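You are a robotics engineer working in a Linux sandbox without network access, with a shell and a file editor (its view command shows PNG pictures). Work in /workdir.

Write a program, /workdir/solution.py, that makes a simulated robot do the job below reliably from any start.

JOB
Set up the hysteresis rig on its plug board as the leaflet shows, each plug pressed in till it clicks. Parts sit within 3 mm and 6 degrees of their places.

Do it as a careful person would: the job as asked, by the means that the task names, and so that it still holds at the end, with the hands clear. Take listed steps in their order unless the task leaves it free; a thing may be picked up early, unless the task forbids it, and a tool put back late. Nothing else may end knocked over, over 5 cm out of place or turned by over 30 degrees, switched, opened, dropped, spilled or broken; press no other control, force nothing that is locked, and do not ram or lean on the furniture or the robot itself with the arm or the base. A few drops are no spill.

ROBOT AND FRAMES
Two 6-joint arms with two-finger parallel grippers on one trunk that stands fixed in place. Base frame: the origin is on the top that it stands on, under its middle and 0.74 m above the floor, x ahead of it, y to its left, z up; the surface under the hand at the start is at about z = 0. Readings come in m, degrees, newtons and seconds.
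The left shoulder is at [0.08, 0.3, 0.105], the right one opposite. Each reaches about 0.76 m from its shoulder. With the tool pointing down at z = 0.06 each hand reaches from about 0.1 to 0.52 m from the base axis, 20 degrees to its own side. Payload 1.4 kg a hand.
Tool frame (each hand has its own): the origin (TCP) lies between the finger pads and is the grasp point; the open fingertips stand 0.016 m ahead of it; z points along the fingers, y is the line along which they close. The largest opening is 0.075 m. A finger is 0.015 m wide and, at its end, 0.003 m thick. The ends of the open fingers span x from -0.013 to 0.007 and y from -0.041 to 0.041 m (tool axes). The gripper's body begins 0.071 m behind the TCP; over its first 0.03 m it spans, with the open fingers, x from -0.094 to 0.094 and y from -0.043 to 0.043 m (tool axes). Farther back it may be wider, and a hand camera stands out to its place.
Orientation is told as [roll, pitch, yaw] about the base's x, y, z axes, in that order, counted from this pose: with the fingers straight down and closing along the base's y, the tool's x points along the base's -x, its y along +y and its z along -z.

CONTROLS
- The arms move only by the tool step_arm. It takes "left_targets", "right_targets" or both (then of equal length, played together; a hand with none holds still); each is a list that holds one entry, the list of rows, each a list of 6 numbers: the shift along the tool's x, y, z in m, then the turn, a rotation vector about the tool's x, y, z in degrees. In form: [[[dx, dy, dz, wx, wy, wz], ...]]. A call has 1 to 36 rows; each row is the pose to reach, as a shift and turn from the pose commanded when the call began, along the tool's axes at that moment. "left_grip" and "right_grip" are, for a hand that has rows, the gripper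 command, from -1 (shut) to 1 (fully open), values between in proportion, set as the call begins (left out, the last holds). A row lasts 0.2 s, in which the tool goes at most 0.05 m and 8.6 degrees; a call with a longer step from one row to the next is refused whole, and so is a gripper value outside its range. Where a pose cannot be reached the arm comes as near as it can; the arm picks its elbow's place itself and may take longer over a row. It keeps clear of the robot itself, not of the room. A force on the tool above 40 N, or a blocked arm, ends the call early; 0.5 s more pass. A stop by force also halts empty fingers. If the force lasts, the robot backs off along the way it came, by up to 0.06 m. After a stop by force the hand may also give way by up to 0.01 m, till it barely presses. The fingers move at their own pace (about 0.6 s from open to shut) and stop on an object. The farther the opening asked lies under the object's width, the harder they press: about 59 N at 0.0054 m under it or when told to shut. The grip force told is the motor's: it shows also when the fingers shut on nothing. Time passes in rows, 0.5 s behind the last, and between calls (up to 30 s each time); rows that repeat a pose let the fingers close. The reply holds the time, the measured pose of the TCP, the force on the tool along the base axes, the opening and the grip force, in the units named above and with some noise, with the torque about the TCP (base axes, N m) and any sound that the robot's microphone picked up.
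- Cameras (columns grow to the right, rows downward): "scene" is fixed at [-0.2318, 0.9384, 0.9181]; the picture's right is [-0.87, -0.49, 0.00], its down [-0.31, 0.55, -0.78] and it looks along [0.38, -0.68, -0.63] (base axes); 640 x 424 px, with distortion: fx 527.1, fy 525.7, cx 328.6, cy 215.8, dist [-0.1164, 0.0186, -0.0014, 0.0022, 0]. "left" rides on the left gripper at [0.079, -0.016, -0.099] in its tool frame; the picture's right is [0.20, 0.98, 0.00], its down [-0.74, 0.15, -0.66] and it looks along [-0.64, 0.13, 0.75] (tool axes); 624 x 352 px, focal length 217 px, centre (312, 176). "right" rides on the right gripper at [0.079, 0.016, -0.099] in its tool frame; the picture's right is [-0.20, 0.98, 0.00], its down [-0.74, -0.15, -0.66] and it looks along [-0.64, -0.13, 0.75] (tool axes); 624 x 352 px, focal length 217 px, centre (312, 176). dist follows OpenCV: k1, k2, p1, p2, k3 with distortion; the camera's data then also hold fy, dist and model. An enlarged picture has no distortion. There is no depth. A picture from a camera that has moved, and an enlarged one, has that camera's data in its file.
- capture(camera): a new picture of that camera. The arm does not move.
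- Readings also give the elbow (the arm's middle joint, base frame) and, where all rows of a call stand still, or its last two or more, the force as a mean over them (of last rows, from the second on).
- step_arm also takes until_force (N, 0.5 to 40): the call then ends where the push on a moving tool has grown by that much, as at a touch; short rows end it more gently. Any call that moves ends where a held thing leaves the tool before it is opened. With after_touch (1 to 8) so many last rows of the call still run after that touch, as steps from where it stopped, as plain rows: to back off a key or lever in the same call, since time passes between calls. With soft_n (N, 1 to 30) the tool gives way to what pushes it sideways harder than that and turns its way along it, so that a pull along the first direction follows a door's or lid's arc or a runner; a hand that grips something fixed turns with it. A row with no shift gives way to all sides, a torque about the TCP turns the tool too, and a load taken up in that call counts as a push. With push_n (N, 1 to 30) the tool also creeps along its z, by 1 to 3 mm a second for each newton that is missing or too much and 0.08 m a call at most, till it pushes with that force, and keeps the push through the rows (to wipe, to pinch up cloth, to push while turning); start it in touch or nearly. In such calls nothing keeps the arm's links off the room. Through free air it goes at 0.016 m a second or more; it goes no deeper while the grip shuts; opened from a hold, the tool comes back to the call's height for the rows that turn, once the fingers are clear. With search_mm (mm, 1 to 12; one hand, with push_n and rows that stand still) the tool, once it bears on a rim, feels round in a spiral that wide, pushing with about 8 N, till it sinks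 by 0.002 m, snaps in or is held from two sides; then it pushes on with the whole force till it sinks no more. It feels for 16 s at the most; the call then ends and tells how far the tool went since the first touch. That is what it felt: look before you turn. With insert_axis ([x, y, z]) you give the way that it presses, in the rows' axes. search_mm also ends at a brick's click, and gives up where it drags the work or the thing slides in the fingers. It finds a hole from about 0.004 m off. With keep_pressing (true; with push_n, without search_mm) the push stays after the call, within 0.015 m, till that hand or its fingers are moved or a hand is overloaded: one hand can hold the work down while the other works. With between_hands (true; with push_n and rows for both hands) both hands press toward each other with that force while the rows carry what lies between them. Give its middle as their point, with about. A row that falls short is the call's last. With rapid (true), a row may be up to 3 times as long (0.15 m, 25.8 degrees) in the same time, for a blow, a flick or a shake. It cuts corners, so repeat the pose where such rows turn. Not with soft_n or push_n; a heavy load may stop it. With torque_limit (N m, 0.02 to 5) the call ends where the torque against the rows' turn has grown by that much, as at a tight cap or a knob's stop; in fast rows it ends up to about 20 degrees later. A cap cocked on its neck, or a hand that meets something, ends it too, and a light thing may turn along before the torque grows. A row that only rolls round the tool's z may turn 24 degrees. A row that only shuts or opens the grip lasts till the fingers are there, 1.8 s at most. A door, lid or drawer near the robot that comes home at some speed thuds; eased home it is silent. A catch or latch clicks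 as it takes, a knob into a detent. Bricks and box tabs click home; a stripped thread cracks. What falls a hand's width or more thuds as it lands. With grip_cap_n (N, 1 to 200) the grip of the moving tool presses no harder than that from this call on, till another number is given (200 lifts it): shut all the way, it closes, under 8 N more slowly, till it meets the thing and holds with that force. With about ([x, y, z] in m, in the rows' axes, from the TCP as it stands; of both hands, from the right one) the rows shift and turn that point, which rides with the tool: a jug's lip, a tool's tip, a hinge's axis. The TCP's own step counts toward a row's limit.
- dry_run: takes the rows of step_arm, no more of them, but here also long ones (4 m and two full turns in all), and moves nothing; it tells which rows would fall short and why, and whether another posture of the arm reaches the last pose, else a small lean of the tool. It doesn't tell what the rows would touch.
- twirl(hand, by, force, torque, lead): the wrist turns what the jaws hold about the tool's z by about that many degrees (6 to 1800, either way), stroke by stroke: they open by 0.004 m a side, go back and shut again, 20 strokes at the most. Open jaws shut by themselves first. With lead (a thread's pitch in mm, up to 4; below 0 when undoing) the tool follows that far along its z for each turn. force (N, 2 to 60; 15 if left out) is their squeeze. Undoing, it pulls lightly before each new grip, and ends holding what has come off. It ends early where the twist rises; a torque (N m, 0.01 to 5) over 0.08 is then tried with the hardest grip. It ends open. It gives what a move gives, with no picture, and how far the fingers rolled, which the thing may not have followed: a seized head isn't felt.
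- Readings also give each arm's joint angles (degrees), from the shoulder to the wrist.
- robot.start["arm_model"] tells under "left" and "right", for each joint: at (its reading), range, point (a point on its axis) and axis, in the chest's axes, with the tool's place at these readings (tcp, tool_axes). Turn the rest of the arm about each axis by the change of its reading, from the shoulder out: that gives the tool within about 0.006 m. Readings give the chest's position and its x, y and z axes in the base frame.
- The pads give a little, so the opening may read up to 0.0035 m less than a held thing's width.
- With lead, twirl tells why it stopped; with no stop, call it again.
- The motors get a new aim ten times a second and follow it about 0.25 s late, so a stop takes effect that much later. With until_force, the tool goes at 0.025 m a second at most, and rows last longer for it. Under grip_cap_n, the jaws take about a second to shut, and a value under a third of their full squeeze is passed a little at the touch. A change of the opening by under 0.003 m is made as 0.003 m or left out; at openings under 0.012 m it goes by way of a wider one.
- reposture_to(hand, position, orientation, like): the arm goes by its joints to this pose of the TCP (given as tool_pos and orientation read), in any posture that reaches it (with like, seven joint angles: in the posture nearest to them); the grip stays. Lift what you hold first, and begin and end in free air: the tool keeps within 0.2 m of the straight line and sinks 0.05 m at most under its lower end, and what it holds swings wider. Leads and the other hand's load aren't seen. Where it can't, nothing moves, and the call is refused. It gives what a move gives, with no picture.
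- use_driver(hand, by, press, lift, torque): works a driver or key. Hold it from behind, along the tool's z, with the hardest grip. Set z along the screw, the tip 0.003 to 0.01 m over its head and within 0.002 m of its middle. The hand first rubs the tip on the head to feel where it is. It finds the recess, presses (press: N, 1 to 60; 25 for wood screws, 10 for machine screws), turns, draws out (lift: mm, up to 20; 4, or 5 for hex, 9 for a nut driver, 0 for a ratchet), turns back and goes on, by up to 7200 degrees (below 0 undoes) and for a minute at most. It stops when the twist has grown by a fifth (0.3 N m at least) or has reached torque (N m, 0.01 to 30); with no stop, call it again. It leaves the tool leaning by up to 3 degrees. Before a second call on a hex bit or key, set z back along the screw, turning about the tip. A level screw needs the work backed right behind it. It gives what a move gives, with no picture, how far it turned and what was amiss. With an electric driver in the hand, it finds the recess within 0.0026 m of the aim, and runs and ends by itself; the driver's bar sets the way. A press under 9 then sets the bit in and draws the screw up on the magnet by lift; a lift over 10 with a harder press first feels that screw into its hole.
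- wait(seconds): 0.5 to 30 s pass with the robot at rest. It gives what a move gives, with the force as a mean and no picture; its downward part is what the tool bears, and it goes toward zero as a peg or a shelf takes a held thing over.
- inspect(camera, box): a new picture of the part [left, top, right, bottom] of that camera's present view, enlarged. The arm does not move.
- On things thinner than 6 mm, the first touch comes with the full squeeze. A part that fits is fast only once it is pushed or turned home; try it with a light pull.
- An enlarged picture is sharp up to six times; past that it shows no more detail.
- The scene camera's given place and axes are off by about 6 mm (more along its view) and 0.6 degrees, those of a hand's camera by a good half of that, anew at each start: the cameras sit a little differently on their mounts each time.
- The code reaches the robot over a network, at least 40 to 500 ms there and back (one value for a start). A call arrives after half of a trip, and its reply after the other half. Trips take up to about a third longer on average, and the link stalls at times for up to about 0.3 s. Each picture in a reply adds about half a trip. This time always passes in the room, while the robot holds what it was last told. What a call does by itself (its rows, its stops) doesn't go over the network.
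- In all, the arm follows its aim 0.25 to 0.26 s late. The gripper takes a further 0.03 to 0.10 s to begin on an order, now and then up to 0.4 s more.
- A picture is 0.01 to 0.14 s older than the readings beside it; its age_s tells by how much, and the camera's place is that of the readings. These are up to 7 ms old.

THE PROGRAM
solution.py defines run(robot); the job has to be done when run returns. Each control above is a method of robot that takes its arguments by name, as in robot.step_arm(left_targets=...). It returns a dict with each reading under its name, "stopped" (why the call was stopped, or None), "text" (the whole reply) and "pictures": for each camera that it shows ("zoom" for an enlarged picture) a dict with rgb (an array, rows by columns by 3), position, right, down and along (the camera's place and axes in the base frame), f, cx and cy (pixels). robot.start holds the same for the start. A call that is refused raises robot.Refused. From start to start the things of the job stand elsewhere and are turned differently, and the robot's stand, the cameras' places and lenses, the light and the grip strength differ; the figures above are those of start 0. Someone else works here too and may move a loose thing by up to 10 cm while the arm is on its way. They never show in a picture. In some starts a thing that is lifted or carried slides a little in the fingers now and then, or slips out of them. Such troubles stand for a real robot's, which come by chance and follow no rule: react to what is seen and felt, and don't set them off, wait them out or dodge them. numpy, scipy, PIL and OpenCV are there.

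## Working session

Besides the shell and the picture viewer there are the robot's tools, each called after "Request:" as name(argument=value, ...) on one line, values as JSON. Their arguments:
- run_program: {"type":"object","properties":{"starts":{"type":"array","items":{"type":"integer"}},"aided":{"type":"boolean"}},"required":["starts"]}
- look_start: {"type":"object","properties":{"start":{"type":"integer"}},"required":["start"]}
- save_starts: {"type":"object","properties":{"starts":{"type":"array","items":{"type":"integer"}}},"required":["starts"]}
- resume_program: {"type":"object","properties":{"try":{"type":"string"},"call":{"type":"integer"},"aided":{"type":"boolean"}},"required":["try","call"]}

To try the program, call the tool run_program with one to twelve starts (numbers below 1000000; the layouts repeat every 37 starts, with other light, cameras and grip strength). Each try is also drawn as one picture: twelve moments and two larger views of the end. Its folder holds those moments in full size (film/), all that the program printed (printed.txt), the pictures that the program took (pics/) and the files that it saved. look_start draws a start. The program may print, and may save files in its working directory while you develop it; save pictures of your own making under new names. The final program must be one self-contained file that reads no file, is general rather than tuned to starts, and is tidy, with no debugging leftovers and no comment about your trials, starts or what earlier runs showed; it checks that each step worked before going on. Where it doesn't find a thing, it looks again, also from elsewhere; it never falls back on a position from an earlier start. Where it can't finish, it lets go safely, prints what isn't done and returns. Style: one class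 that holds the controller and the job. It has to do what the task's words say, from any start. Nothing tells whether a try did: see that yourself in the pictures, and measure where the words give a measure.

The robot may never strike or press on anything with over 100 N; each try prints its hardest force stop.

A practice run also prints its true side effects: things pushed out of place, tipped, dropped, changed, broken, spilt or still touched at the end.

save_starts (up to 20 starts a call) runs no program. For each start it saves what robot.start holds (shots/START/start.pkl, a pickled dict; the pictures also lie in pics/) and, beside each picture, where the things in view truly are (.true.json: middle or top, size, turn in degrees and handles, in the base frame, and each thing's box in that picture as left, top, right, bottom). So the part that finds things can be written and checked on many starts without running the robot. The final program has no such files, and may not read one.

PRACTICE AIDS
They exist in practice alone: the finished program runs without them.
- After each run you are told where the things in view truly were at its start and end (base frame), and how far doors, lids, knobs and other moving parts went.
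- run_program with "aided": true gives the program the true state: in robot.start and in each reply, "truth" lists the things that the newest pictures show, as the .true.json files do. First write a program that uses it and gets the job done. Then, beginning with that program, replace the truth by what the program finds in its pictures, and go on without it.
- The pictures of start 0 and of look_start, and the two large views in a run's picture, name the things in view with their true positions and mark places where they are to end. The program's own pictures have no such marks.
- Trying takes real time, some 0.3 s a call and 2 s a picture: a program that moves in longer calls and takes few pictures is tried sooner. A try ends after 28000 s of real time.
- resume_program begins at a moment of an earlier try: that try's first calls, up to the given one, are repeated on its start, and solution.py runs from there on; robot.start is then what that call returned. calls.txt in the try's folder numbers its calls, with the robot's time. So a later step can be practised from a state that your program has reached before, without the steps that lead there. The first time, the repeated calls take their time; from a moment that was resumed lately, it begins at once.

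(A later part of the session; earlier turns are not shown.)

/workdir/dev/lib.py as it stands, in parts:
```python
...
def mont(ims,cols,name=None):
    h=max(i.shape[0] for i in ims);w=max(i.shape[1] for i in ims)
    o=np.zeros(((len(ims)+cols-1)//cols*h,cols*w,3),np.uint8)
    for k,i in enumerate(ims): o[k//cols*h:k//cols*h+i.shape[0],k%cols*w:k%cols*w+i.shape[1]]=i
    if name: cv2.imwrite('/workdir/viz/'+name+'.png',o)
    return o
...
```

Request:
run_program(starts=[0,1,2,3,4,9,10,13,15,18])

```text
start 0: the program ran to its end; ended at 83 s after 82 calls; force stops 0; side effects: none; picture: runs/010_start0/film.png
truly, at the start (base frame, m): plug board middle [0.306, 0.039, 0.019], turned 169.0 degrees; ferrite core middle [0.368, 0.313, 0.043], turned 29.0 degrees; red coil middle [0.46, 0.268, 0.026], turned 84.0 degrees; blue coil middle [0.366, 0.407, 0.028], turned -94.0 degrees; ferrite yoke middle [0.283, 0.427, 0.022], turned -179.0 degrees; fuse plug middle [0.355, -0.294, 0.027], turned -88.0 degrees; yellow resistor plug middle [0.287, -0.244, 0.027], turned -88.0 degrees; orange resistor plug middle [0.371, -0.1, 0.009], turned 80.0 degrees; capacitor plug middle [0.351, -0.19, 0.027], turned -88.0 degrees; link plug middle [0.285, -0.193, 0.027], turned -88.0 degrees; link plug middle [0.204, -0.293, 0.009], turned -61.0 degrees; link plug middle [0.353, -0.242, 0.027], turned -88.0 degrees; link plug middle [0.419, -0.24, 0.027], turned -88.0 degrees; link plug middle [0.462, -0.366, 0.009], turned -63.0 degrees; plug block middle [0.353, -0.242, 0.01], turned -88.0 degrees; coil board middle [0.359, 0.365, 0.004], turned -94.0 degrees
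truly, at the end (base frame, m): plug board middle [0.306, 0.039, 0.019], turned 169.0 degrees; red coil middle [0.46, 0.268, 0.026], turned 84.0 degrees; blue coil middle [0.366, 0.407, 0.028], turned -94.0 degrees; ferrite yoke middle [0.283, 0.427, 0.022], turned -179.0 degrees; fuse plug middle [0.355, -0.294, 0.027], turned -88.0 degrees; orange resistor plug middle [0.371, -0.1, 0.009], turned 80.0 degrees; link plug middle [0.204, -0.293, 0.009], turned -61.0 degrees; link plug middle [0.353, -0.242, 0.027], turned -88.0 degrees; link plug middle [0.419, -0.24, 0.027], turned -88.0 degrees; link plug middle [0.462, -0.366, 0.009], turned -63.0 degrees; yellow lens cloth middle [0.28, -0.532, 0.022], its own corners [[0.246, -0.451, 0.001], [0.237, -0.524, 0.018], [0.296, -0.665, 0.001], [0.249, -0.548, 0.028]], 18% lying open; coil board middle [0.359, 0.365, 0.004], turned -94.0 degrees; blue t-shirt middle [0.287, 0.623, 0.044], its own corners (two of the hem, then the upper outer ends) [[0.193, 0.614, 0.003], [0.297, 0.641, 0.002], [0.206, 0.494, 0.012], [0.218, 0.682, 0.001]], the middle of its top edge [0.397, 0.59, 0.005], 12% lying open; plug block middle [0.353, -0.242, 0.01], turned -88.0 degrees

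start 1: the program ran to its end; ended at 80 s after 82 calls; force stops 0; side effects: none; picture: runs/010_start1/film.png
truly, at the start (base frame, m): plug board middle [0.38, -0.094, 0.019], turned -86.0 degrees; ferrite core middle [0.446, 0.119, 0.043], turned 159.0 degrees; red coil middle [0.363, 0.267, 0.028], turned 80.0 degrees; blue coil middle [0.285, 0.288, 0.025], turned 87.0 degrees; ferrite yoke middle [0.245, 0.182, 0.019], turned 134.0 degrees; fuse plug middle [0.355, -0.442, 0.027], turned -90.0 degrees; yellow resistor plug middle [0.289, -0.39, 0.027], turned -90.0 degrees; orange resistor plug middle [0.352, -0.284, 0.009], turned -115.0 degrees; capacitor plug middle [0.42, -0.282, 0.009], turned -103.0 degrees; link plug middle [0.289, -0.338, 0.027], turned -90.0 degrees; link plug middle [0.289, -0.442, 0.027], turned -90.0 degrees; link plug middle [0.264, -0.517, 0.009], turned -75.0 degrees; link plug middle [0.421, -0.39, 0.027], turned -90.0 degrees; link plug middle [0.502, -0.325, 0.009], turned 4.0 degrees; plug block middle [0.355, -0.39, 0.01], turned -90.0 degrees; coil board middle [0.355, 0.19, 0.004], turned -90.0 degrees
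truly, at the end (base frame, m): plug board middle [0.38, -0.094, 0.019], turned -86.0 degrees; ferrite core middle [0.446, 0.119, 0.043], turned 159.0 degrees; red coil middle [0.363, 0.267, 0.028], turned 80.0 degrees; blue coil middle [0.285, 0.288, 0.025], turned 87.0 degrees; ferrite yoke middle [0.245, 0.182, 0.019], turned 134.0 degrees; fuse plug middle [0.355, -0.442, 0.027], turned -90.0 degrees; yellow resistor plug middle [0.289, -0.39, 0.027], turned -90.0 degrees; orange resistor plug middle [0.352, -0.284, 0.009], turned -115.0 degrees; capacitor plug middle [0.42, -0.282, 0.009], turned -103.0 degrees; link plug middle [0.289, -0.338, 0.027], turned -90.0 degrees; link plug middle [0.289, -0.442, 0.027], turned -90.0 degrees; link plug middle [0.264, -0.517, 0.009], turned -75.0 degrees; link plug middle [0.421, -0.39, 0.027], turned -90.0 degrees; link plug middle [0.502, -0.325, 0.009], turned 4.0 degrees; blue t-shirt middle [0.287, 0.473, 0.044], its own corners (two of the hem, then the upper outer ends) [[0.193, 0.464, 0.003], [0.297, 0.491, 0.002], [0.206, 0.344, 0.012], [0.218, 0.532, 0.001]], the middle of its top edge [0.397, 0.44, 0.005], 12% lying open; plug block middle [0.355, -0.39, 0.01], turned -90.0 degrees

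start 2: the program ran to its end; ended at 78 s after 82 calls; force stops 0; side effects: none; picture: runs/010_start2/film.png
truly, at the start (base frame, m): plug board middle [0.292, 0.064, 0.019], turned -92.0 degrees; ferrite core middle [0.253, 0.38, 0.043], turned 99.0 degrees; red coil middle [0.4, 0.422, 0.028], turned 142.0 degrees; blue coil middle [0.32, 0.341, 0.028], turned -61.0 degrees; ferrite yoke middle [0.188, 0.353, 0.019], turned 104.0 degrees; fuse plug middle [0.292, -0.353, 0.009], turned -56.0 degrees; yellow resistor plug middle [0.243, -0.238, 0.027], turned -89.0 degrees; orange resistor plug middle [0.374, -0.184, 0.027], turned -89.0 degrees; capacitor plug middle [0.413, -0.344, 0.009], turned 11.0 degrees; link plug middle [0.309, -0.186, 0.027], turned -89.0 degrees; link plug middle [0.185, -0.336, 0.009], turned -66.0 degrees; link plug middle [0.309, -0.237, 0.027], turned -89.0 degrees; link plug middle [0.221, -0.126, 0.009], turned -171.0 degrees; link plug middle [0.376, -0.288, 0.027], turned -89.0 degrees; plug block middle [0.309, -0.237, 0.01], turned -89.0 degrees; coil board middle [0.304, 0.354, 0.004], turned -87.0 degrees
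truly, at the end (base frame, m): plug board middle [0.292, 0.064, 0.019], turned -92.0 degrees; ferrite core middle [0.253, 0.38, 0.043], turned 99.0 degrees; red coil middle [0.4, 0.422, 0.028], turned 142.0 degrees; blue coil middle [0.32, 0.341, 0.028], turned -61.0 degrees; ferrite yoke middle [0.188, 0.353, 0.019], turned 104.0 degrees; fuse plug middle [0.292, -0.353, 0.009], turned -56.0 degrees; yellow resistor plug middle [0.243, -0.238, 0.027], turned -89.0 degrees; orange resistor plug middle [0.374, -0.184, 0.027], turned -89.0 degrees; capacitor plug middle [0.413, -0.344, 0.009], turned 11.0 degrees; link plug middle [0.309, -0.186, 0.027], turned -89.0 degrees; link plug middle [0.185, -0.336, 0.009], turned -66.0 degrees; link plug middle [0.309, -0.237, 0.027], turned -89.0 degrees; link plug middle [0.221, -0.126, 0.009], turned -171.0 degrees; link plug middle [0.376, -0.288, 0.027], turned -89.0 degrees; yellow lens cloth middle [0.23, -0.532, 0.022], its own corners [[0.196, -0.451, 0.001], [0.187, -0.524, 0.018], [0.246, -0.665, 0.001], [0.199, -0.548, 0.028]], 18% lying open; coil board middle [0.304, 0.354, 0.004], turned -87.0 degrees

start 3: the program ran to its end; ended at 70 s after 82 calls; force stops 0; side effects: none; picture: runs/010_start3/film.png
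truly, at the start (base frame, m): plug board middle [0.358, -0.068, 0.019], turned -94.0 degrees; ferrite core middle [0.442, 0.164, 0.043], turned -36.0 degrees; red coil middle [0.356, 0.199, 0.028], turned -92.0 degrees; blue coil middle [0.461, 0.322, 0.026], turned -101.0 degrees; ferrite yoke middle [0.266, 0.221, 0.022], turned -33.0 degrees; fuse plug middle [0.355, -0.392, 0.027], turned -90.0 degrees; yellow resistor plug middle [0.289, -0.34, 0.027], turned -90.0 degrees; orange resistor plug middle [0.479, -0.43, 0.009], turned 160.0 degrees; capacitor plug middle [0.355, -0.288, 0.027], turned -90.0 degrees; link plug middle [0.289, -0.288, 0.027], turned -90.0 degrees; link plug middle [0.433, -0.458, 0.009], turned 10.0 degrees; link plug middle [0.355, -0.34, 0.027], turned -90.0 degrees; link plug middle [0.421, -0.34, 0.027], turned -90.0 degrees; link plug middle [0.495, -0.335, 0.009], turned -116.0 degrees; plug block middle [0.355, -0.34, 0.01], turned -90.0 degrees; coil board middle [0.352, 0.242, 0.004], turned -92.0 degrees
truly, at the end (base frame, m): plug board middle [0.358, -0.068, 0.019], turned -94.0 degrees; ferrite core middle [0.442, 0.164, 0.043], turned -36.0 degrees; red coil middle [0.356, 0.199, 0.028], turned -92.0 degrees; blue coil middle [0.461, 0.322, 0.026], turned -101.0 degrees; ferrite yoke middle [0.266, 0.221, 0.022], turned -33.0 degrees; fuse plug middle [0.355, -0.392, 0.027], turned -90.0 degrees; yellow resistor plug middle [0.289, -0.34, 0.027], turned -90.0 degrees; orange resistor plug middle [0.479, -0.43, 0.009], turned 160.0 degrees; capacitor plug middle [0.355, -0.288, 0.027], turned -90.0 degrees; link plug middle [0.289, -0.288, 0.027], turned -90.0 degrees; link plug middle [0.433, -0.458, 0.009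], turned 10.0 degrees; link plug middle [0.355, -0.34, 0.027], turned -90.0 degrees; link plug middle [0.421, -0.34, 0.027], turned -90.0 degrees; link plug middle [0.495, -0.335, 0.009], turned -116.0 degrees; blue t-shirt middle [0.287, 0.523, 0.044], its own corners (two of the hem, then the upper outer ends) [[0.193, 0.514, 0.003], [0.297, 0.541, 0.002], [0.206, 0.394, 0.012], [0.218, 0.582, 0.001]], the middle of its top edge [0.397, 0.49, 0.005], 12% lying open; plug block middle [0.355, -0.34, 0.01], turned -90.0 degrees

start 4: the program ran to its end; ended at 73 s after 82 calls; force stops 0; side effects: none; picture: runs/010_start4/film.png
truly, at the start (base frame, m): plug board middle [0.38, 0.049, 0.019], turned -89.0 degrees; ferrite core middle [0.453, 0.346, 0.043], turned 61.0 degrees; red coil middle [0.356, 0.342, 0.028], turned -126.0 degrees; blue coil middle [0.359, 0.418, 0.028], turned -121.0 degrees; ferrite yoke middle [0.256, 0.36, 0.022], turned 56.0 degrees; fuse plug middle [0.322, -0.369, 0.021], turned 74.0 degrees; yellow resistor plug middle [0.202, -0.271, 0.009], turned -162.0 degrees; orange resistor plug middle [0.433, -0.137, 0.013], turned 91.0 degrees; capacitor plug middle [0.355, -0.188, 0.027], turned -90.0 degrees; link plug middle [0.289, -0.188, 0.027], turned -90.0 degrees; link plug middle [0.289, -0.292, 0.027], turned -90.0 degrees; link plug middle [0.287, -0.139, 0.016], turned 80.0 degrees; link plug middle [0.448, -0.329, 0.027], turned 85.0 degrees; link plug middle [0.421, -0.292, 0.027], turned -90.0 degrees; coil board middle [0.359, 0.347, 0.004], turned -100.0 degrees; plug block middle [0.355, -0.24, 0.01], turned -90.0 degrees
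truly, at the end (base frame, m): plug board middle [0.38, 0.049, 0.019], turned -89.0 degrees; ferrite core middle [0.453, 0.346, 0.043], turned 61.0 degrees; ferrite yoke middle [0.256, 0.36, 0.022], turned 56.0 degrees; fuse plug middle [0.322, -0.369, 0.021], turned 74.0 degrees; yellow resistor plug middle [0.202, -0.271, 0.009], turned -162.0 degrees; orange resistor plug middle [0.433, -0.137, 0.013], turned 91.0 degrees; capacitor plug middle [0.355, -0.188, 0.027], turned -90.0 degrees; link plug middle [0.289, -0.188, 0.027], turned -90.0 degrees; link plug middle [0.289, -0.292, 0.027], turned -90.0 degrees; link plug middle [0.287, -0.139, 0.016], turned 80.0 degrees; link plug middle [0.448, -0.329, 0.027], turned 85.0 degrees; link plug middle [0.421, -0.292, 0.027], turned -90.0 degrees; yellow lens cloth middle [0.28, -0.532, 0.022], its own corners [[0.246, -0.451, 0.001], [0.237, -0.524, 0.018], [0.296, -0.665, 0.001], [0.249, -0.548, 0.028]], 18% lying open; coil board middle [0.359, 0.347, 0.004], turned -100.0 degrees; blue t-shirt middle [0.287, 0.623, 0.044], its own corners (two of the hem, then the upper outer ends) [[0.193, 0.614, 0.003], [0.297, 0.641, 0.002], [0.206, 0.494, 0.012], [0.218, 0.682, 0.001]], the middle of its top edge [0.397, 0.59, 0.005], 12% lying open; plug block middle [0.355, -0.24, 0.01], turned -90.0 degrees

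start 9: the program ran to its end; ended at 84 s after 82 calls; force stops 0; side effects: none; picture: runs/010_start9/film.png
truly, at the start (base frame, m): plug board middle [0.375, 0.15, 0.019], turned -90.0 degrees; ferrite core middle [0.361, 0.474, 0.043], turned -1.0 degrees; red coil middle [0.454, 0.354, 0.026], turned -177.0 degrees; blue coil middle [0.37, 0.541, 0.026], turned 1.0 degrees; ferrite yoke middle [0.291, 0.392, 0.022], turned -145.0 degrees; fuse plug middle [0.312, -0.26, 0.009], turned -85.0 degrees; yellow resistor plug middle [0.227, -0.204, 0.009], turned 91.0 degrees; orange resistor plug middle [0.267, -0.036, 0.013], turned 76.0 degrees; capacitor plug middle [0.355, -0.088, 0.027], turned -90.0 degrees; link plug middle [0.289, -0.088, 0.027], turned -90.0 degrees; link plug middle [0.48, -0.088, 0.009], turned -92.0 degrees; link plug middle [0.355, -0.14, 0.027], turned -90.0 degrees; link plug middle [0.421, -0.268, 0.009], turned 65.0 degrees; link plug middle [0.421, -0.192, 0.027], turned -90.0 degrees; coil board middle [0.355, 0.444, 0.004], turned -87.0 degrees; plug block middle [0.355, -0.14, 0.01], turned -90.0 degrees
truly, at the end (base frame, m): plug board middle [0.375, 0.15, 0.019], turned -90.0 degrees; ferrite core middle [0.361, 0.474, 0.043], turned -1.0 degrees; red coil middle [0.454, 0.354, 0.026], turned -177.0 degrees; ferrite yoke middle [0.291, 0.392, 0.022], turned -145.0 degrees; fuse plug middle [0.312, -0.26, 0.009], turned -85.0 degrees; yellow resistor plug middle [0.227, -0.204, 0.009], turned 91.0 degrees; orange resistor plug middle [0.267, -0.036, 0.013], turned 76.0 degrees; capacitor plug middle [0.355, -0.088, 0.027], turned -90.0 degrees; link plug middle [0.289, -0.088, 0.027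], turned -90.0 degrees; link plug middle [0.48, -0.088, 0.009], turned -92.0 degrees; link plug middle [0.355, -0.14, 0.027], turned -90.0 degrees; link plug middle [0.421, -0.268, 0.009], turned 65.0 degrees; link plug middle [0.421, -0.192, 0.027], turned -90.0 degrees; yellow lens cloth middle [0.28, -0.432, 0.022], its own corners [[0.246, -0.351, 0.001], [0.237, -0.424, 0.018], [0.296, -0.565, 0.001], [0.249, -0.448, 0.028]], 18% lying open; coil board middle [0.355, 0.444, 0.004], turned -87.0 degrees; blue t-shirt middle [0.287, 0.723, 0.044], its own corners (two of the hem, then the upper outer ends) [[0.193, 0.714, 0.003], [0.297, 0.741, 0.002], [0.206, 0.594, 0.012], [0.218, 0.782, 0.001]], the middle of its top edge [0.397, 0.69, 0.005], 12% lying open

start 10: the program ran to its end; ended at 95 s after 82 calls; force stops 0; side effects: none; picture: runs/010_start10/film.png
truly, at the start (base frame, m): plug board middle [0.325, -0.004, 0.019], turned 94.0 degrees; ferrite core middle [0.51, 0.366, 0.01], turned -87.0 degrees; red coil middle [0.439, 0.262, 0.028], turned 116.0 degrees; blue coil middle [0.351, 0.235, 0.028], turned -84.0 degrees; ferrite yoke middle [0.241, 0.256, 0.019], turned -113.0 degrees; fuse plug middle [0.355, -0.342, 0.027], turned -90.0 degrees; yellow resistor plug middle [0.289, -0.29, 0.027], turned -90.0 degrees; orange resistor plug middle [0.421, -0.238, 0.027], turned -90.0 degrees; capacitor plug middle [0.427, -0.185, 0.011], turned 94.0 degrees; link plug middle [0.289, -0.238, 0.027], turned -90.0 degrees; link plug middle [0.271, -0.398, 0.009], turned 66.0 degrees; link plug middle [0.478, -0.255, 0.009], turned 15.0 degrees; link plug middle [0.421, -0.29, 0.027], turned -90.0 degrees; link plug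 middle [0.421, -0.342, 0.027], turned -90.0 degrees; plug block middle [0.355, -0.29, 0.01], turned -90.0 degrees; coil board middle [0.353, 0.302, 0.004], turned -91.0 degrees
truly, at the end (base frame, m): plug board middle [0.325, -0.004, 0.019], turned 94.0 degrees; ferrite core middle [0.51, 0.366, 0.01], turned -87.0 degrees; red coil middle [0.439, 0.262, 0.028], turned 116.0 degrees; blue coil middle [0.351, 0.235, 0.028], turned -84.0 degrees; ferrite yoke middle [0.241, 0.256, 0.019], turned -113.0 degrees; fuse plug middle [0.355, -0.342, 0.027], turned -90.0 degrees; yellow resistor plug middle [0.289, -0.29, 0.027], turned -90.0 degrees; orange resistor plug middle [0.421, -0.238, 0.027], turned -90.0 degrees; capacitor plug middle [0.427, -0.185, 0.011], turned 94.0 degrees; link plug middle [0.289, -0.238, 0.027], turned -90.0 degrees; link plug middle [0.271, -0.398, 0.009], turned 66.0 degrees; link plug middle [0.478, -0.255, 0.009], turned 15.0 degrees; link plug middle [0.421, -0.29, 0.027], turned -90.0 degrees; link plug middle [0.421, -0.342, 0.027], turned -90.0 degrees; blue t-shirt middle [0.287, 0.573, 0.044], its own corners (two of the hem, then the upper outer ends) [[0.193, 0.564, 0.003], [0.297, 0.591, 0.002], [0.206, 0.444, 0.012], [0.218, 0.632, 0.001]], the middle of its top edge [0.397, 0.54, 0.005], 12% lying open; yellow lens cloth middle [0.28, -0.582, 0.022], its own corners [[0.246, -0.501, 0.001], [0.237, -0.574, 0.018], [0.296, -0.715, 0.001], [0.249, -0.598, 0.028]], 18% lying open

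start 13: the program ran to its end; ended at 80 s after 82 calls; force stops 0; side effects: none; picture: runs/010_start13/film.png
truly, at the start (base frame, m): plug board middle [0.325, -0.05, 0.019], turned -90.0 degrees; ferrite core middle [0.449, 0.164, 0.01], turned 74.0 degrees; red coil middle [0.393, 0.261, 0.028], turned -109.0 degrees; blue coil middle [0.386, 0.336, 0.025], turned 86.0 degrees; ferrite yoke middle [0.192, 0.232, 0.019], turned 55.0 degrees; fuse plug middle [0.305, -0.392, 0.027], turned -90.0 degrees; yellow resistor plug middle [0.257, -0.475, 0.009], turned -113.0 degrees; orange resistor plug middle [0.371, -0.288, 0.027], turned -90.0 degrees; capacitor plug middle [0.428, -0.251, 0.009], turned -100.0 degrees; link plug middle [0.239, -0.288, 0.027], turned -90.0 degrees; link plug middle [0.282, -0.237, 0.013], turned 90.0 degrees; link plug middle [0.305, -0.34, 0.027], turned -90.0 degrees; link plug middle [0.371, -0.34, 0.027], turned -90.0 degrees; link plug middle [0.371, -0.392, 0.027], turned -90.0 degrees; plug block middle [0.305, -0.34, 0.01], turned -90.0 degrees; hysteresis rig leaflet middle [0.575, -0.272, 0.133], turned -89.0 degrees
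truly, at the end (base frame, m): plug board middle [0.325, -0.05, 0.019], turned -90.0 degrees; ferrite core middle [0.449, 0.164, 0.01], turned 74.0 degrees; red coil middle [0.393, 0.261, 0.028], turned -109.0 degrees; ferrite yoke middle [0.192, 0.232, 0.019], turned 55.0 degrees; fuse plug middle [0.305, -0.392, 0.027], turned -90.0 degrees; yellow resistor plug middle [0.257, -0.475, 0.009], turned -113.0 degrees; orange resistor plug middle [0.371, -0.288, 0.027], turned -90.0 degrees; capacitor plug middle [0.428, -0.251, 0.009], turned -100.0 degrees; link plug middle [0.239, -0.288, 0.027], turned -90.0 degrees; link plug middle [0.282, -0.237, 0.013], turned 90.0 degrees; link plug middle [0.305, -0.34, 0.027], turned -90.0 degrees; link plug middle [0.371, -0.34, 0.027], turned -90.0 degrees; link plug middle [0.371, -0.392, 0.027], turned -90.0 degrees; blue t-shirt middle [0.237, 0.523, 0.044], its own corners (two of the hem, then the upper outer ends) [[0.143, 0.514, 0.003], [0.247, 0.541, 0.002], [0.156, 0.394, 0.012], [0.168, 0.582, 0.001]], the middle of its top edge [0.347, 0.49, 0.005], 12% lying open; plug block middle [0.305, -0.34, 0.01], turned -90.0 degrees; yellow lens cloth middle [0.23, -0.632, 0.022], its own corners [[0.196, -0.551, 0.001], [0.187, -0.624, 0.018], [0.246, -0.765, 0.001], [0.199, -0.648, 0.028]], 18% lying open

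start 15: the program ran to its end; ended at 79 s after 82 calls; force stops 0; side effects: none; picture: runs/010_start15/film.png
truly, at the start (base frame, m): plug board middle [0.325, 0.0, 0.019], turned -90.0 degrees; ferrite core middle [0.337, 0.432, 0.01], turned -159.0 degrees; red coil middle [0.24, 0.388, 0.026], turned -29.0 degrees; blue coil middle [0.323, 0.234, 0.028], turned 10.0 degrees; ferrite yoke middle [0.241, 0.232, 0.022], turned -121.0 degrees; fuse plug middle [0.305, -0.342, 0.027], turned -90.0 degrees; yellow resistor plug middle [0.313, -0.42, 0.009], turned 99.0 degrees; orange resistor plug middle [0.248, -0.398, 0.009], turned -102.0 degrees; capacitor plug middle [0.254, -0.187, 0.013], turned 90.0 degrees; link plug middle [0.239, -0.238, 0.027], turned -90.0 degrees; link plug middle [0.239, -0.342, 0.027], turned -90.0 degrees; link plug middle [0.441, -0.305, 0.009], turned -178.0 degrees; link plug middle [0.437, -0.235, 0.009], turned 2.0 degrees; link plug middle [0.371, -0.342, 0.027], turned -90.0 degrees; coil board middle [0.315, 0.296, 0.004], turned -88.0 degrees; plug block middle [0.305, -0.29, 0.01], turned -90.0 degrees
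truly, at the end (base frame, m): plug board middle [0.325, 0.0, 0.019], turned -90.0 degrees; ferrite core middle [0.337, 0.432, 0.01], turned -159.0 degrees; red coil middle [0.24, 0.388, 0.026], turned -29.0 degrees; blue coil middle [0.323, 0.234, 0.028], turned 10.0 degrees; ferrite yoke middle [0.241, 0.232, 0.022], turned -121.0 degrees; fuse plug middle [0.305, -0.342, 0.027], turned -90.0 degrees; yellow resistor plug middle [0.313, -0.42, 0.009], turned 99.0 degrees; orange resistor plug middle [0.248, -0.398, 0.009], turned -102.0 degrees; capacitor plug middle [0.254, -0.187, 0.013], turned 90.0 degrees; link plug middle [0.239, -0.238, 0.027], turned -90.0 degrees; link plug middle [0.239, -0.342, 0.027], turned -90.0 degrees; link plug middle [0.441, -0.305, 0.009], turned -178.0 degrees; link plug middle [0.437, -0.235, 0.009], turned 2.0 degrees; link plug middle [0.371, -0.342, 0.027], turned -90.0 degrees; blue t-shirt middle [0.237, 0.573, 0.044], its own corners (two of the hem, then the upper outer ends) [[0.143, 0.564, 0.003], [0.247, 0.591, 0.002], [0.156, 0.444, 0.012], [0.168, 0.632, 0.001]], the middle of its top edge [0.347, 0.54, 0.005], 12% lying open; yellow lens cloth middle [0.23, -0.582, 0.022], its own corners [[0.196, -0.501, 0.001], [0.187, -0.574, 0.018], [0.246, -0.715, 0.001], [0.199, -0.598, 0.028]], 18% lying open

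start 18: the program ran to its end; ended at 91 s after 82 calls; force stops 0; side effects: none; picture: runs/010_start18/film.png
truly, at the start (base frame, m): plug board middle [0.388, 0.048, 0.019], turned -90.0 degrees; ferrite core middle [0.447, 0.279, 0.043], turned -164.0 degrees; red coil middle [0.463, 0.366, 0.027], turned 63.0 degrees; blue coil middle [0.343, 0.267, 0.028], turned 87.0 degrees; ferrite yoke middle [0.241, 0.336, 0.019], turned 160.0 degrees; fuse plug middle [0.315, -0.139, 0.015], turned -87.0 degrees; yellow resistor plug middle [0.289, -0.24, 0.027], turned -90.0 degrees; orange resistor plug middle [0.421, -0.188, 0.027], turned -90.0 degrees; capacitor plug middle [0.4, -0.138, 0.015], turned -88.0 degrees; link plug middle [0.289, -0.188, 0.027], turned -90.0 degrees; link plug middle [0.212, -0.296, 0.009], turned -100.0 degrees; link plug middle [0.491, -0.154, 0.009], turned 66.0 degrees; link plug middle [0.421, -0.24, 0.027], turned -90.0 degrees; link plug middle [0.421, -0.292, 0.027], turned -90.0 degrees; plug block middle [0.355, -0.24, 0.01], turned -90.0 degrees; coil board middle [0.35, 0.35, 0.004], turned -91.0 degrees
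truly, at the end (base frame, m): plug board middle [0.388, 0.048, 0.019], turned -90.0 degrees; ferrite core middle [0.447, 0.279, 0.043], turned -164.0 degrees; red coil middle [0.463, 0.366, 0.027], turned 63.0 degrees; blue coil middle [0.343, 0.267, 0.028], turned 87.0 degrees; ferrite yoke middle [0.241, 0.336, 0.019], turned 160.0 degrees; fuse plug middle [0.315, -0.139, 0.015], turned -87.0 degrees; yellow resistor plug middle [0.289, -0.24, 0.027], turned -90.0 degrees; orange resistor plug middle [0.421, -0.188, 0.027], turned -90.0 degrees; capacitor plug middle [0.4, -0.138, 0.015], turned -88.0 degrees; link plug middle [0.289, -0.188, 0.027], turned -90.0 degrees; link plug middle [0.212, -0.296, 0.009], turned -100.0 degrees; link plug middle [0.491, -0.154, 0.009], turned 66.0 degrees; link plug middle [0.421, -0.24, 0.027], turned -90.0 degrees; link plug middle [0.421, -0.292, 0.027], turned -90.0 degrees; yellow lens cloth middle [0.28, -0.532, 0.022], its own corners [[0.246, -0.451, 0.001], [0.237, -0.524, 0.018], [0.296, -0.665, 0.001], [0.249, -0.548, 0.028]], 18% lying open; coil board middle [0.35, 0.35, 0.004], turned -91.0 degrees
```

```bash
ls /workdir/runs; df -h /workdir | tail -1
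```

```text
002_start1
003_start1
004_start11
005_start11
006_start11
007_start11
008_start3
010_start0
010_start1
010_start10
010_start13
010_start15
010_start18
010_start2
010_start3
010_start4
010_start9
/dev/vda        252G  2.2G   79G   3% /
```

```bash
cd /workdir
cat > dev/v1.py <<'EOF'
exec(open('/workdir/dev/lib.py').read())
d=pickle.load(open(f'runs/010_start{sys.argv[1]}/log.pkl','rb'))
L=[e for e in d['log'] if e['box'] is None]
mont([cv2.resize(e['pic']['rgb'][...,::-1],None,fx=.8,fy=.8,interpolation=cv2.INTER_AREA) for e in L],3,'a')
EOF
python dev/v1.py 4
```

```text
(no output)
```

View /workdir/viz/a.png

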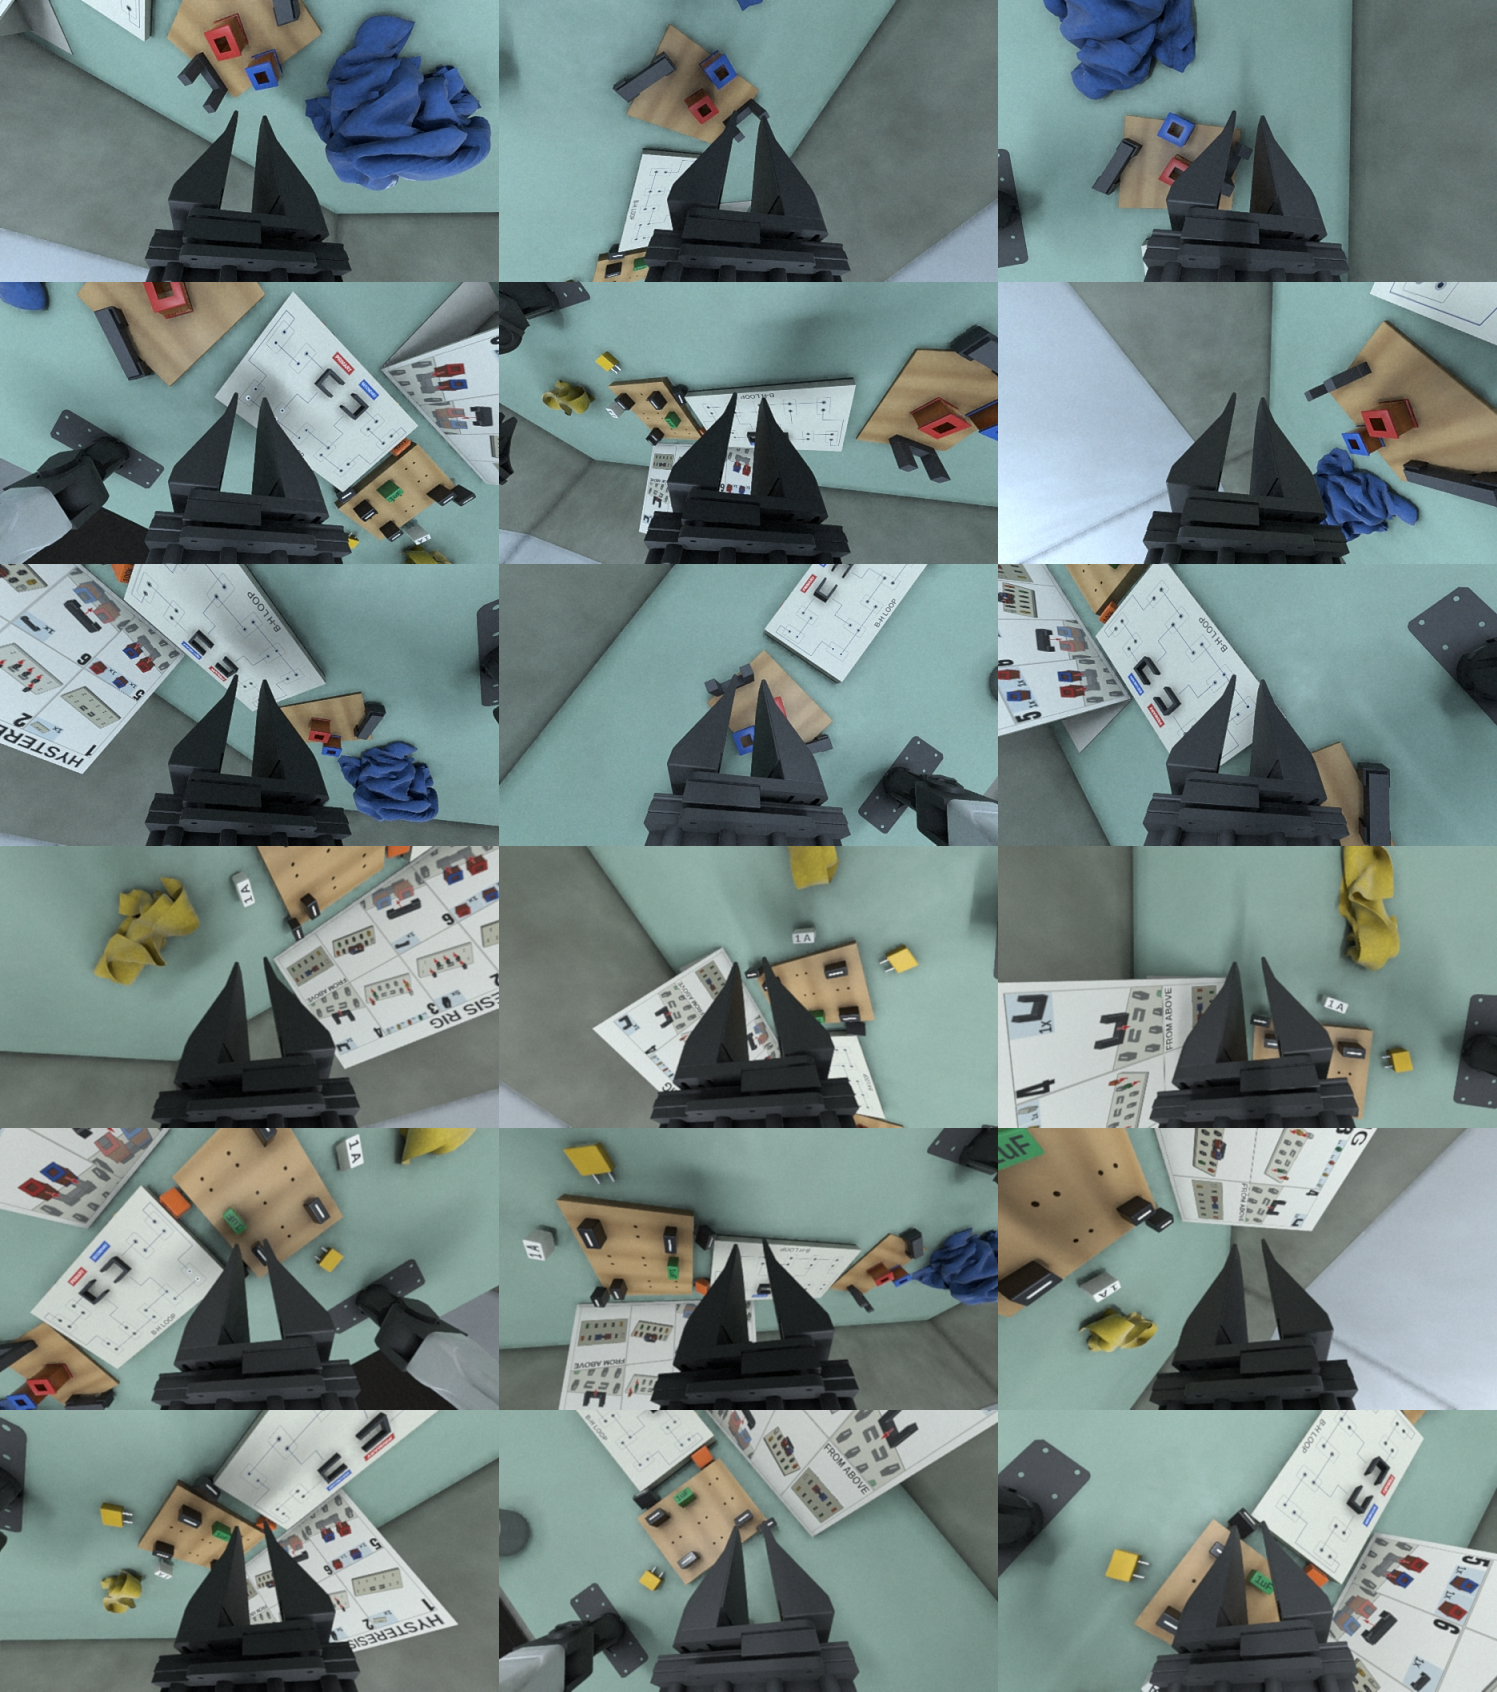

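```bash
cd /workdir; cat > dev/v2.py <<'EOF'
exec(open('/workdir/dev/lib.py').read())
ims=[]
for s in (4,0,13):
    d=pickle.load(open(f'runs/010_start{s}/log.pkl','rb'))
    L=d['log'][4:]
    for k in range(0,54,9):
        a,b,c=[e['pic']['rgb'].astype('f4') for e in L[k:k+3]]
        print(s,k,(a.mean((0,1))/c[:176,:312].mean((0,1))),(b.mean((0,1))/c[:176,312:].mean((0,1))),L[k]['pic']['f'],L[k]['pic']['cx'],L[k]['pic']['cy'],L[k+1]['pic']['cx'],L[k+2]['pic']['f'])
    ims+=[e['pic']['rgb'][...,::-1] for e in d['log'][:4]]
    print([e['width'] for e in d['log'][:4]])
mont(ims[:8],2,'a')
EOF
python dev/v2.py
```

```text
4 0 [1.01 1.01 1.01] [0.97 0.97 0.98] 433.1 624.0 352.0 0.0 216.6
4 9 [1.03 1.03 1.03] [1.08 1.08 1.08] 433.1 624.0 352.0 0.0 216.6
4 18 [1.08 1.08 1.08] [1.08 1.08 1.08] 433.1 624.0 352.0 0.0 216.6
4 27 [1.14 1.13 1.13] [1.16 1.16 1.16] 433.1 624.0 352.0 0.0 216.6
4 36 [1.05 1.05 1.05] [0.99 0.99 0.99] 433.1 624.0 352.0 0.0 216.6
4 45 [1.04 1.04 1.04] [1.01 1.01 1.01] 433.1 624.0 352.0 0.0 216.6
[0.075, 0.0191, 0.075, 0.0189]
0 0 [0.95 0.95 0.95] [1.02 1.03 1.03] 433.1 624.0 352.0 0.0 216.6
0 9 [0.98 0.97 0.98] [1.05 1.05 1.05] 433.1 624.0 352.0 0.0 216.6
0 18 [0.95 0.94 0.95] [0.94 0.94 0.94] 433.1 624.0 352.0 0.0 216.6
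0 27 [0.98 0.98 0.98] [1. 1. 1.] 433.1 624.0 352.0 0.0 216.6
0 36 [0.89 0.89 0.89] [1.01 1.01 1.01] 433.1 624.0 352.0 0.0 216.6
0 45 [1.01 1.01 1.01] [1.01 1.01 1.01] 433.1 624.0 352.0 0.0 216.6
[0.075, 0.0186, 0.075, 0.0189]
13 0 [1.08 1.08 1.08] [1.12 1.12 1.12] 433.1 624.0 352.0 0.0 216.6
13 9 [0.99 1.   1.  ] [0.88 0.87 0.87] 433.1 624.0 352.0 0.0 216.6
13 18 [0.87 0.87 0.87] [1.1 1.1 1.1] 433.1 624.0 352.0 0.0 216.6
13 27 [1.08 1.08 1.08] [0.78 0.79 0.79] 433.1 624.0 352.0 0.0 216.6
13 36 [0.92 0.92 0.92] [1.05 1.05 1.06] 433.1 624.0 352.0 0.0 216.6
13 45 [1.09 1.09 1.09] [1.11 1.1  1.1 ] 433.1 624.0 352.0 0.0 216.6
[0.0749, 0.0187, 0.0749, 0.0187]
```

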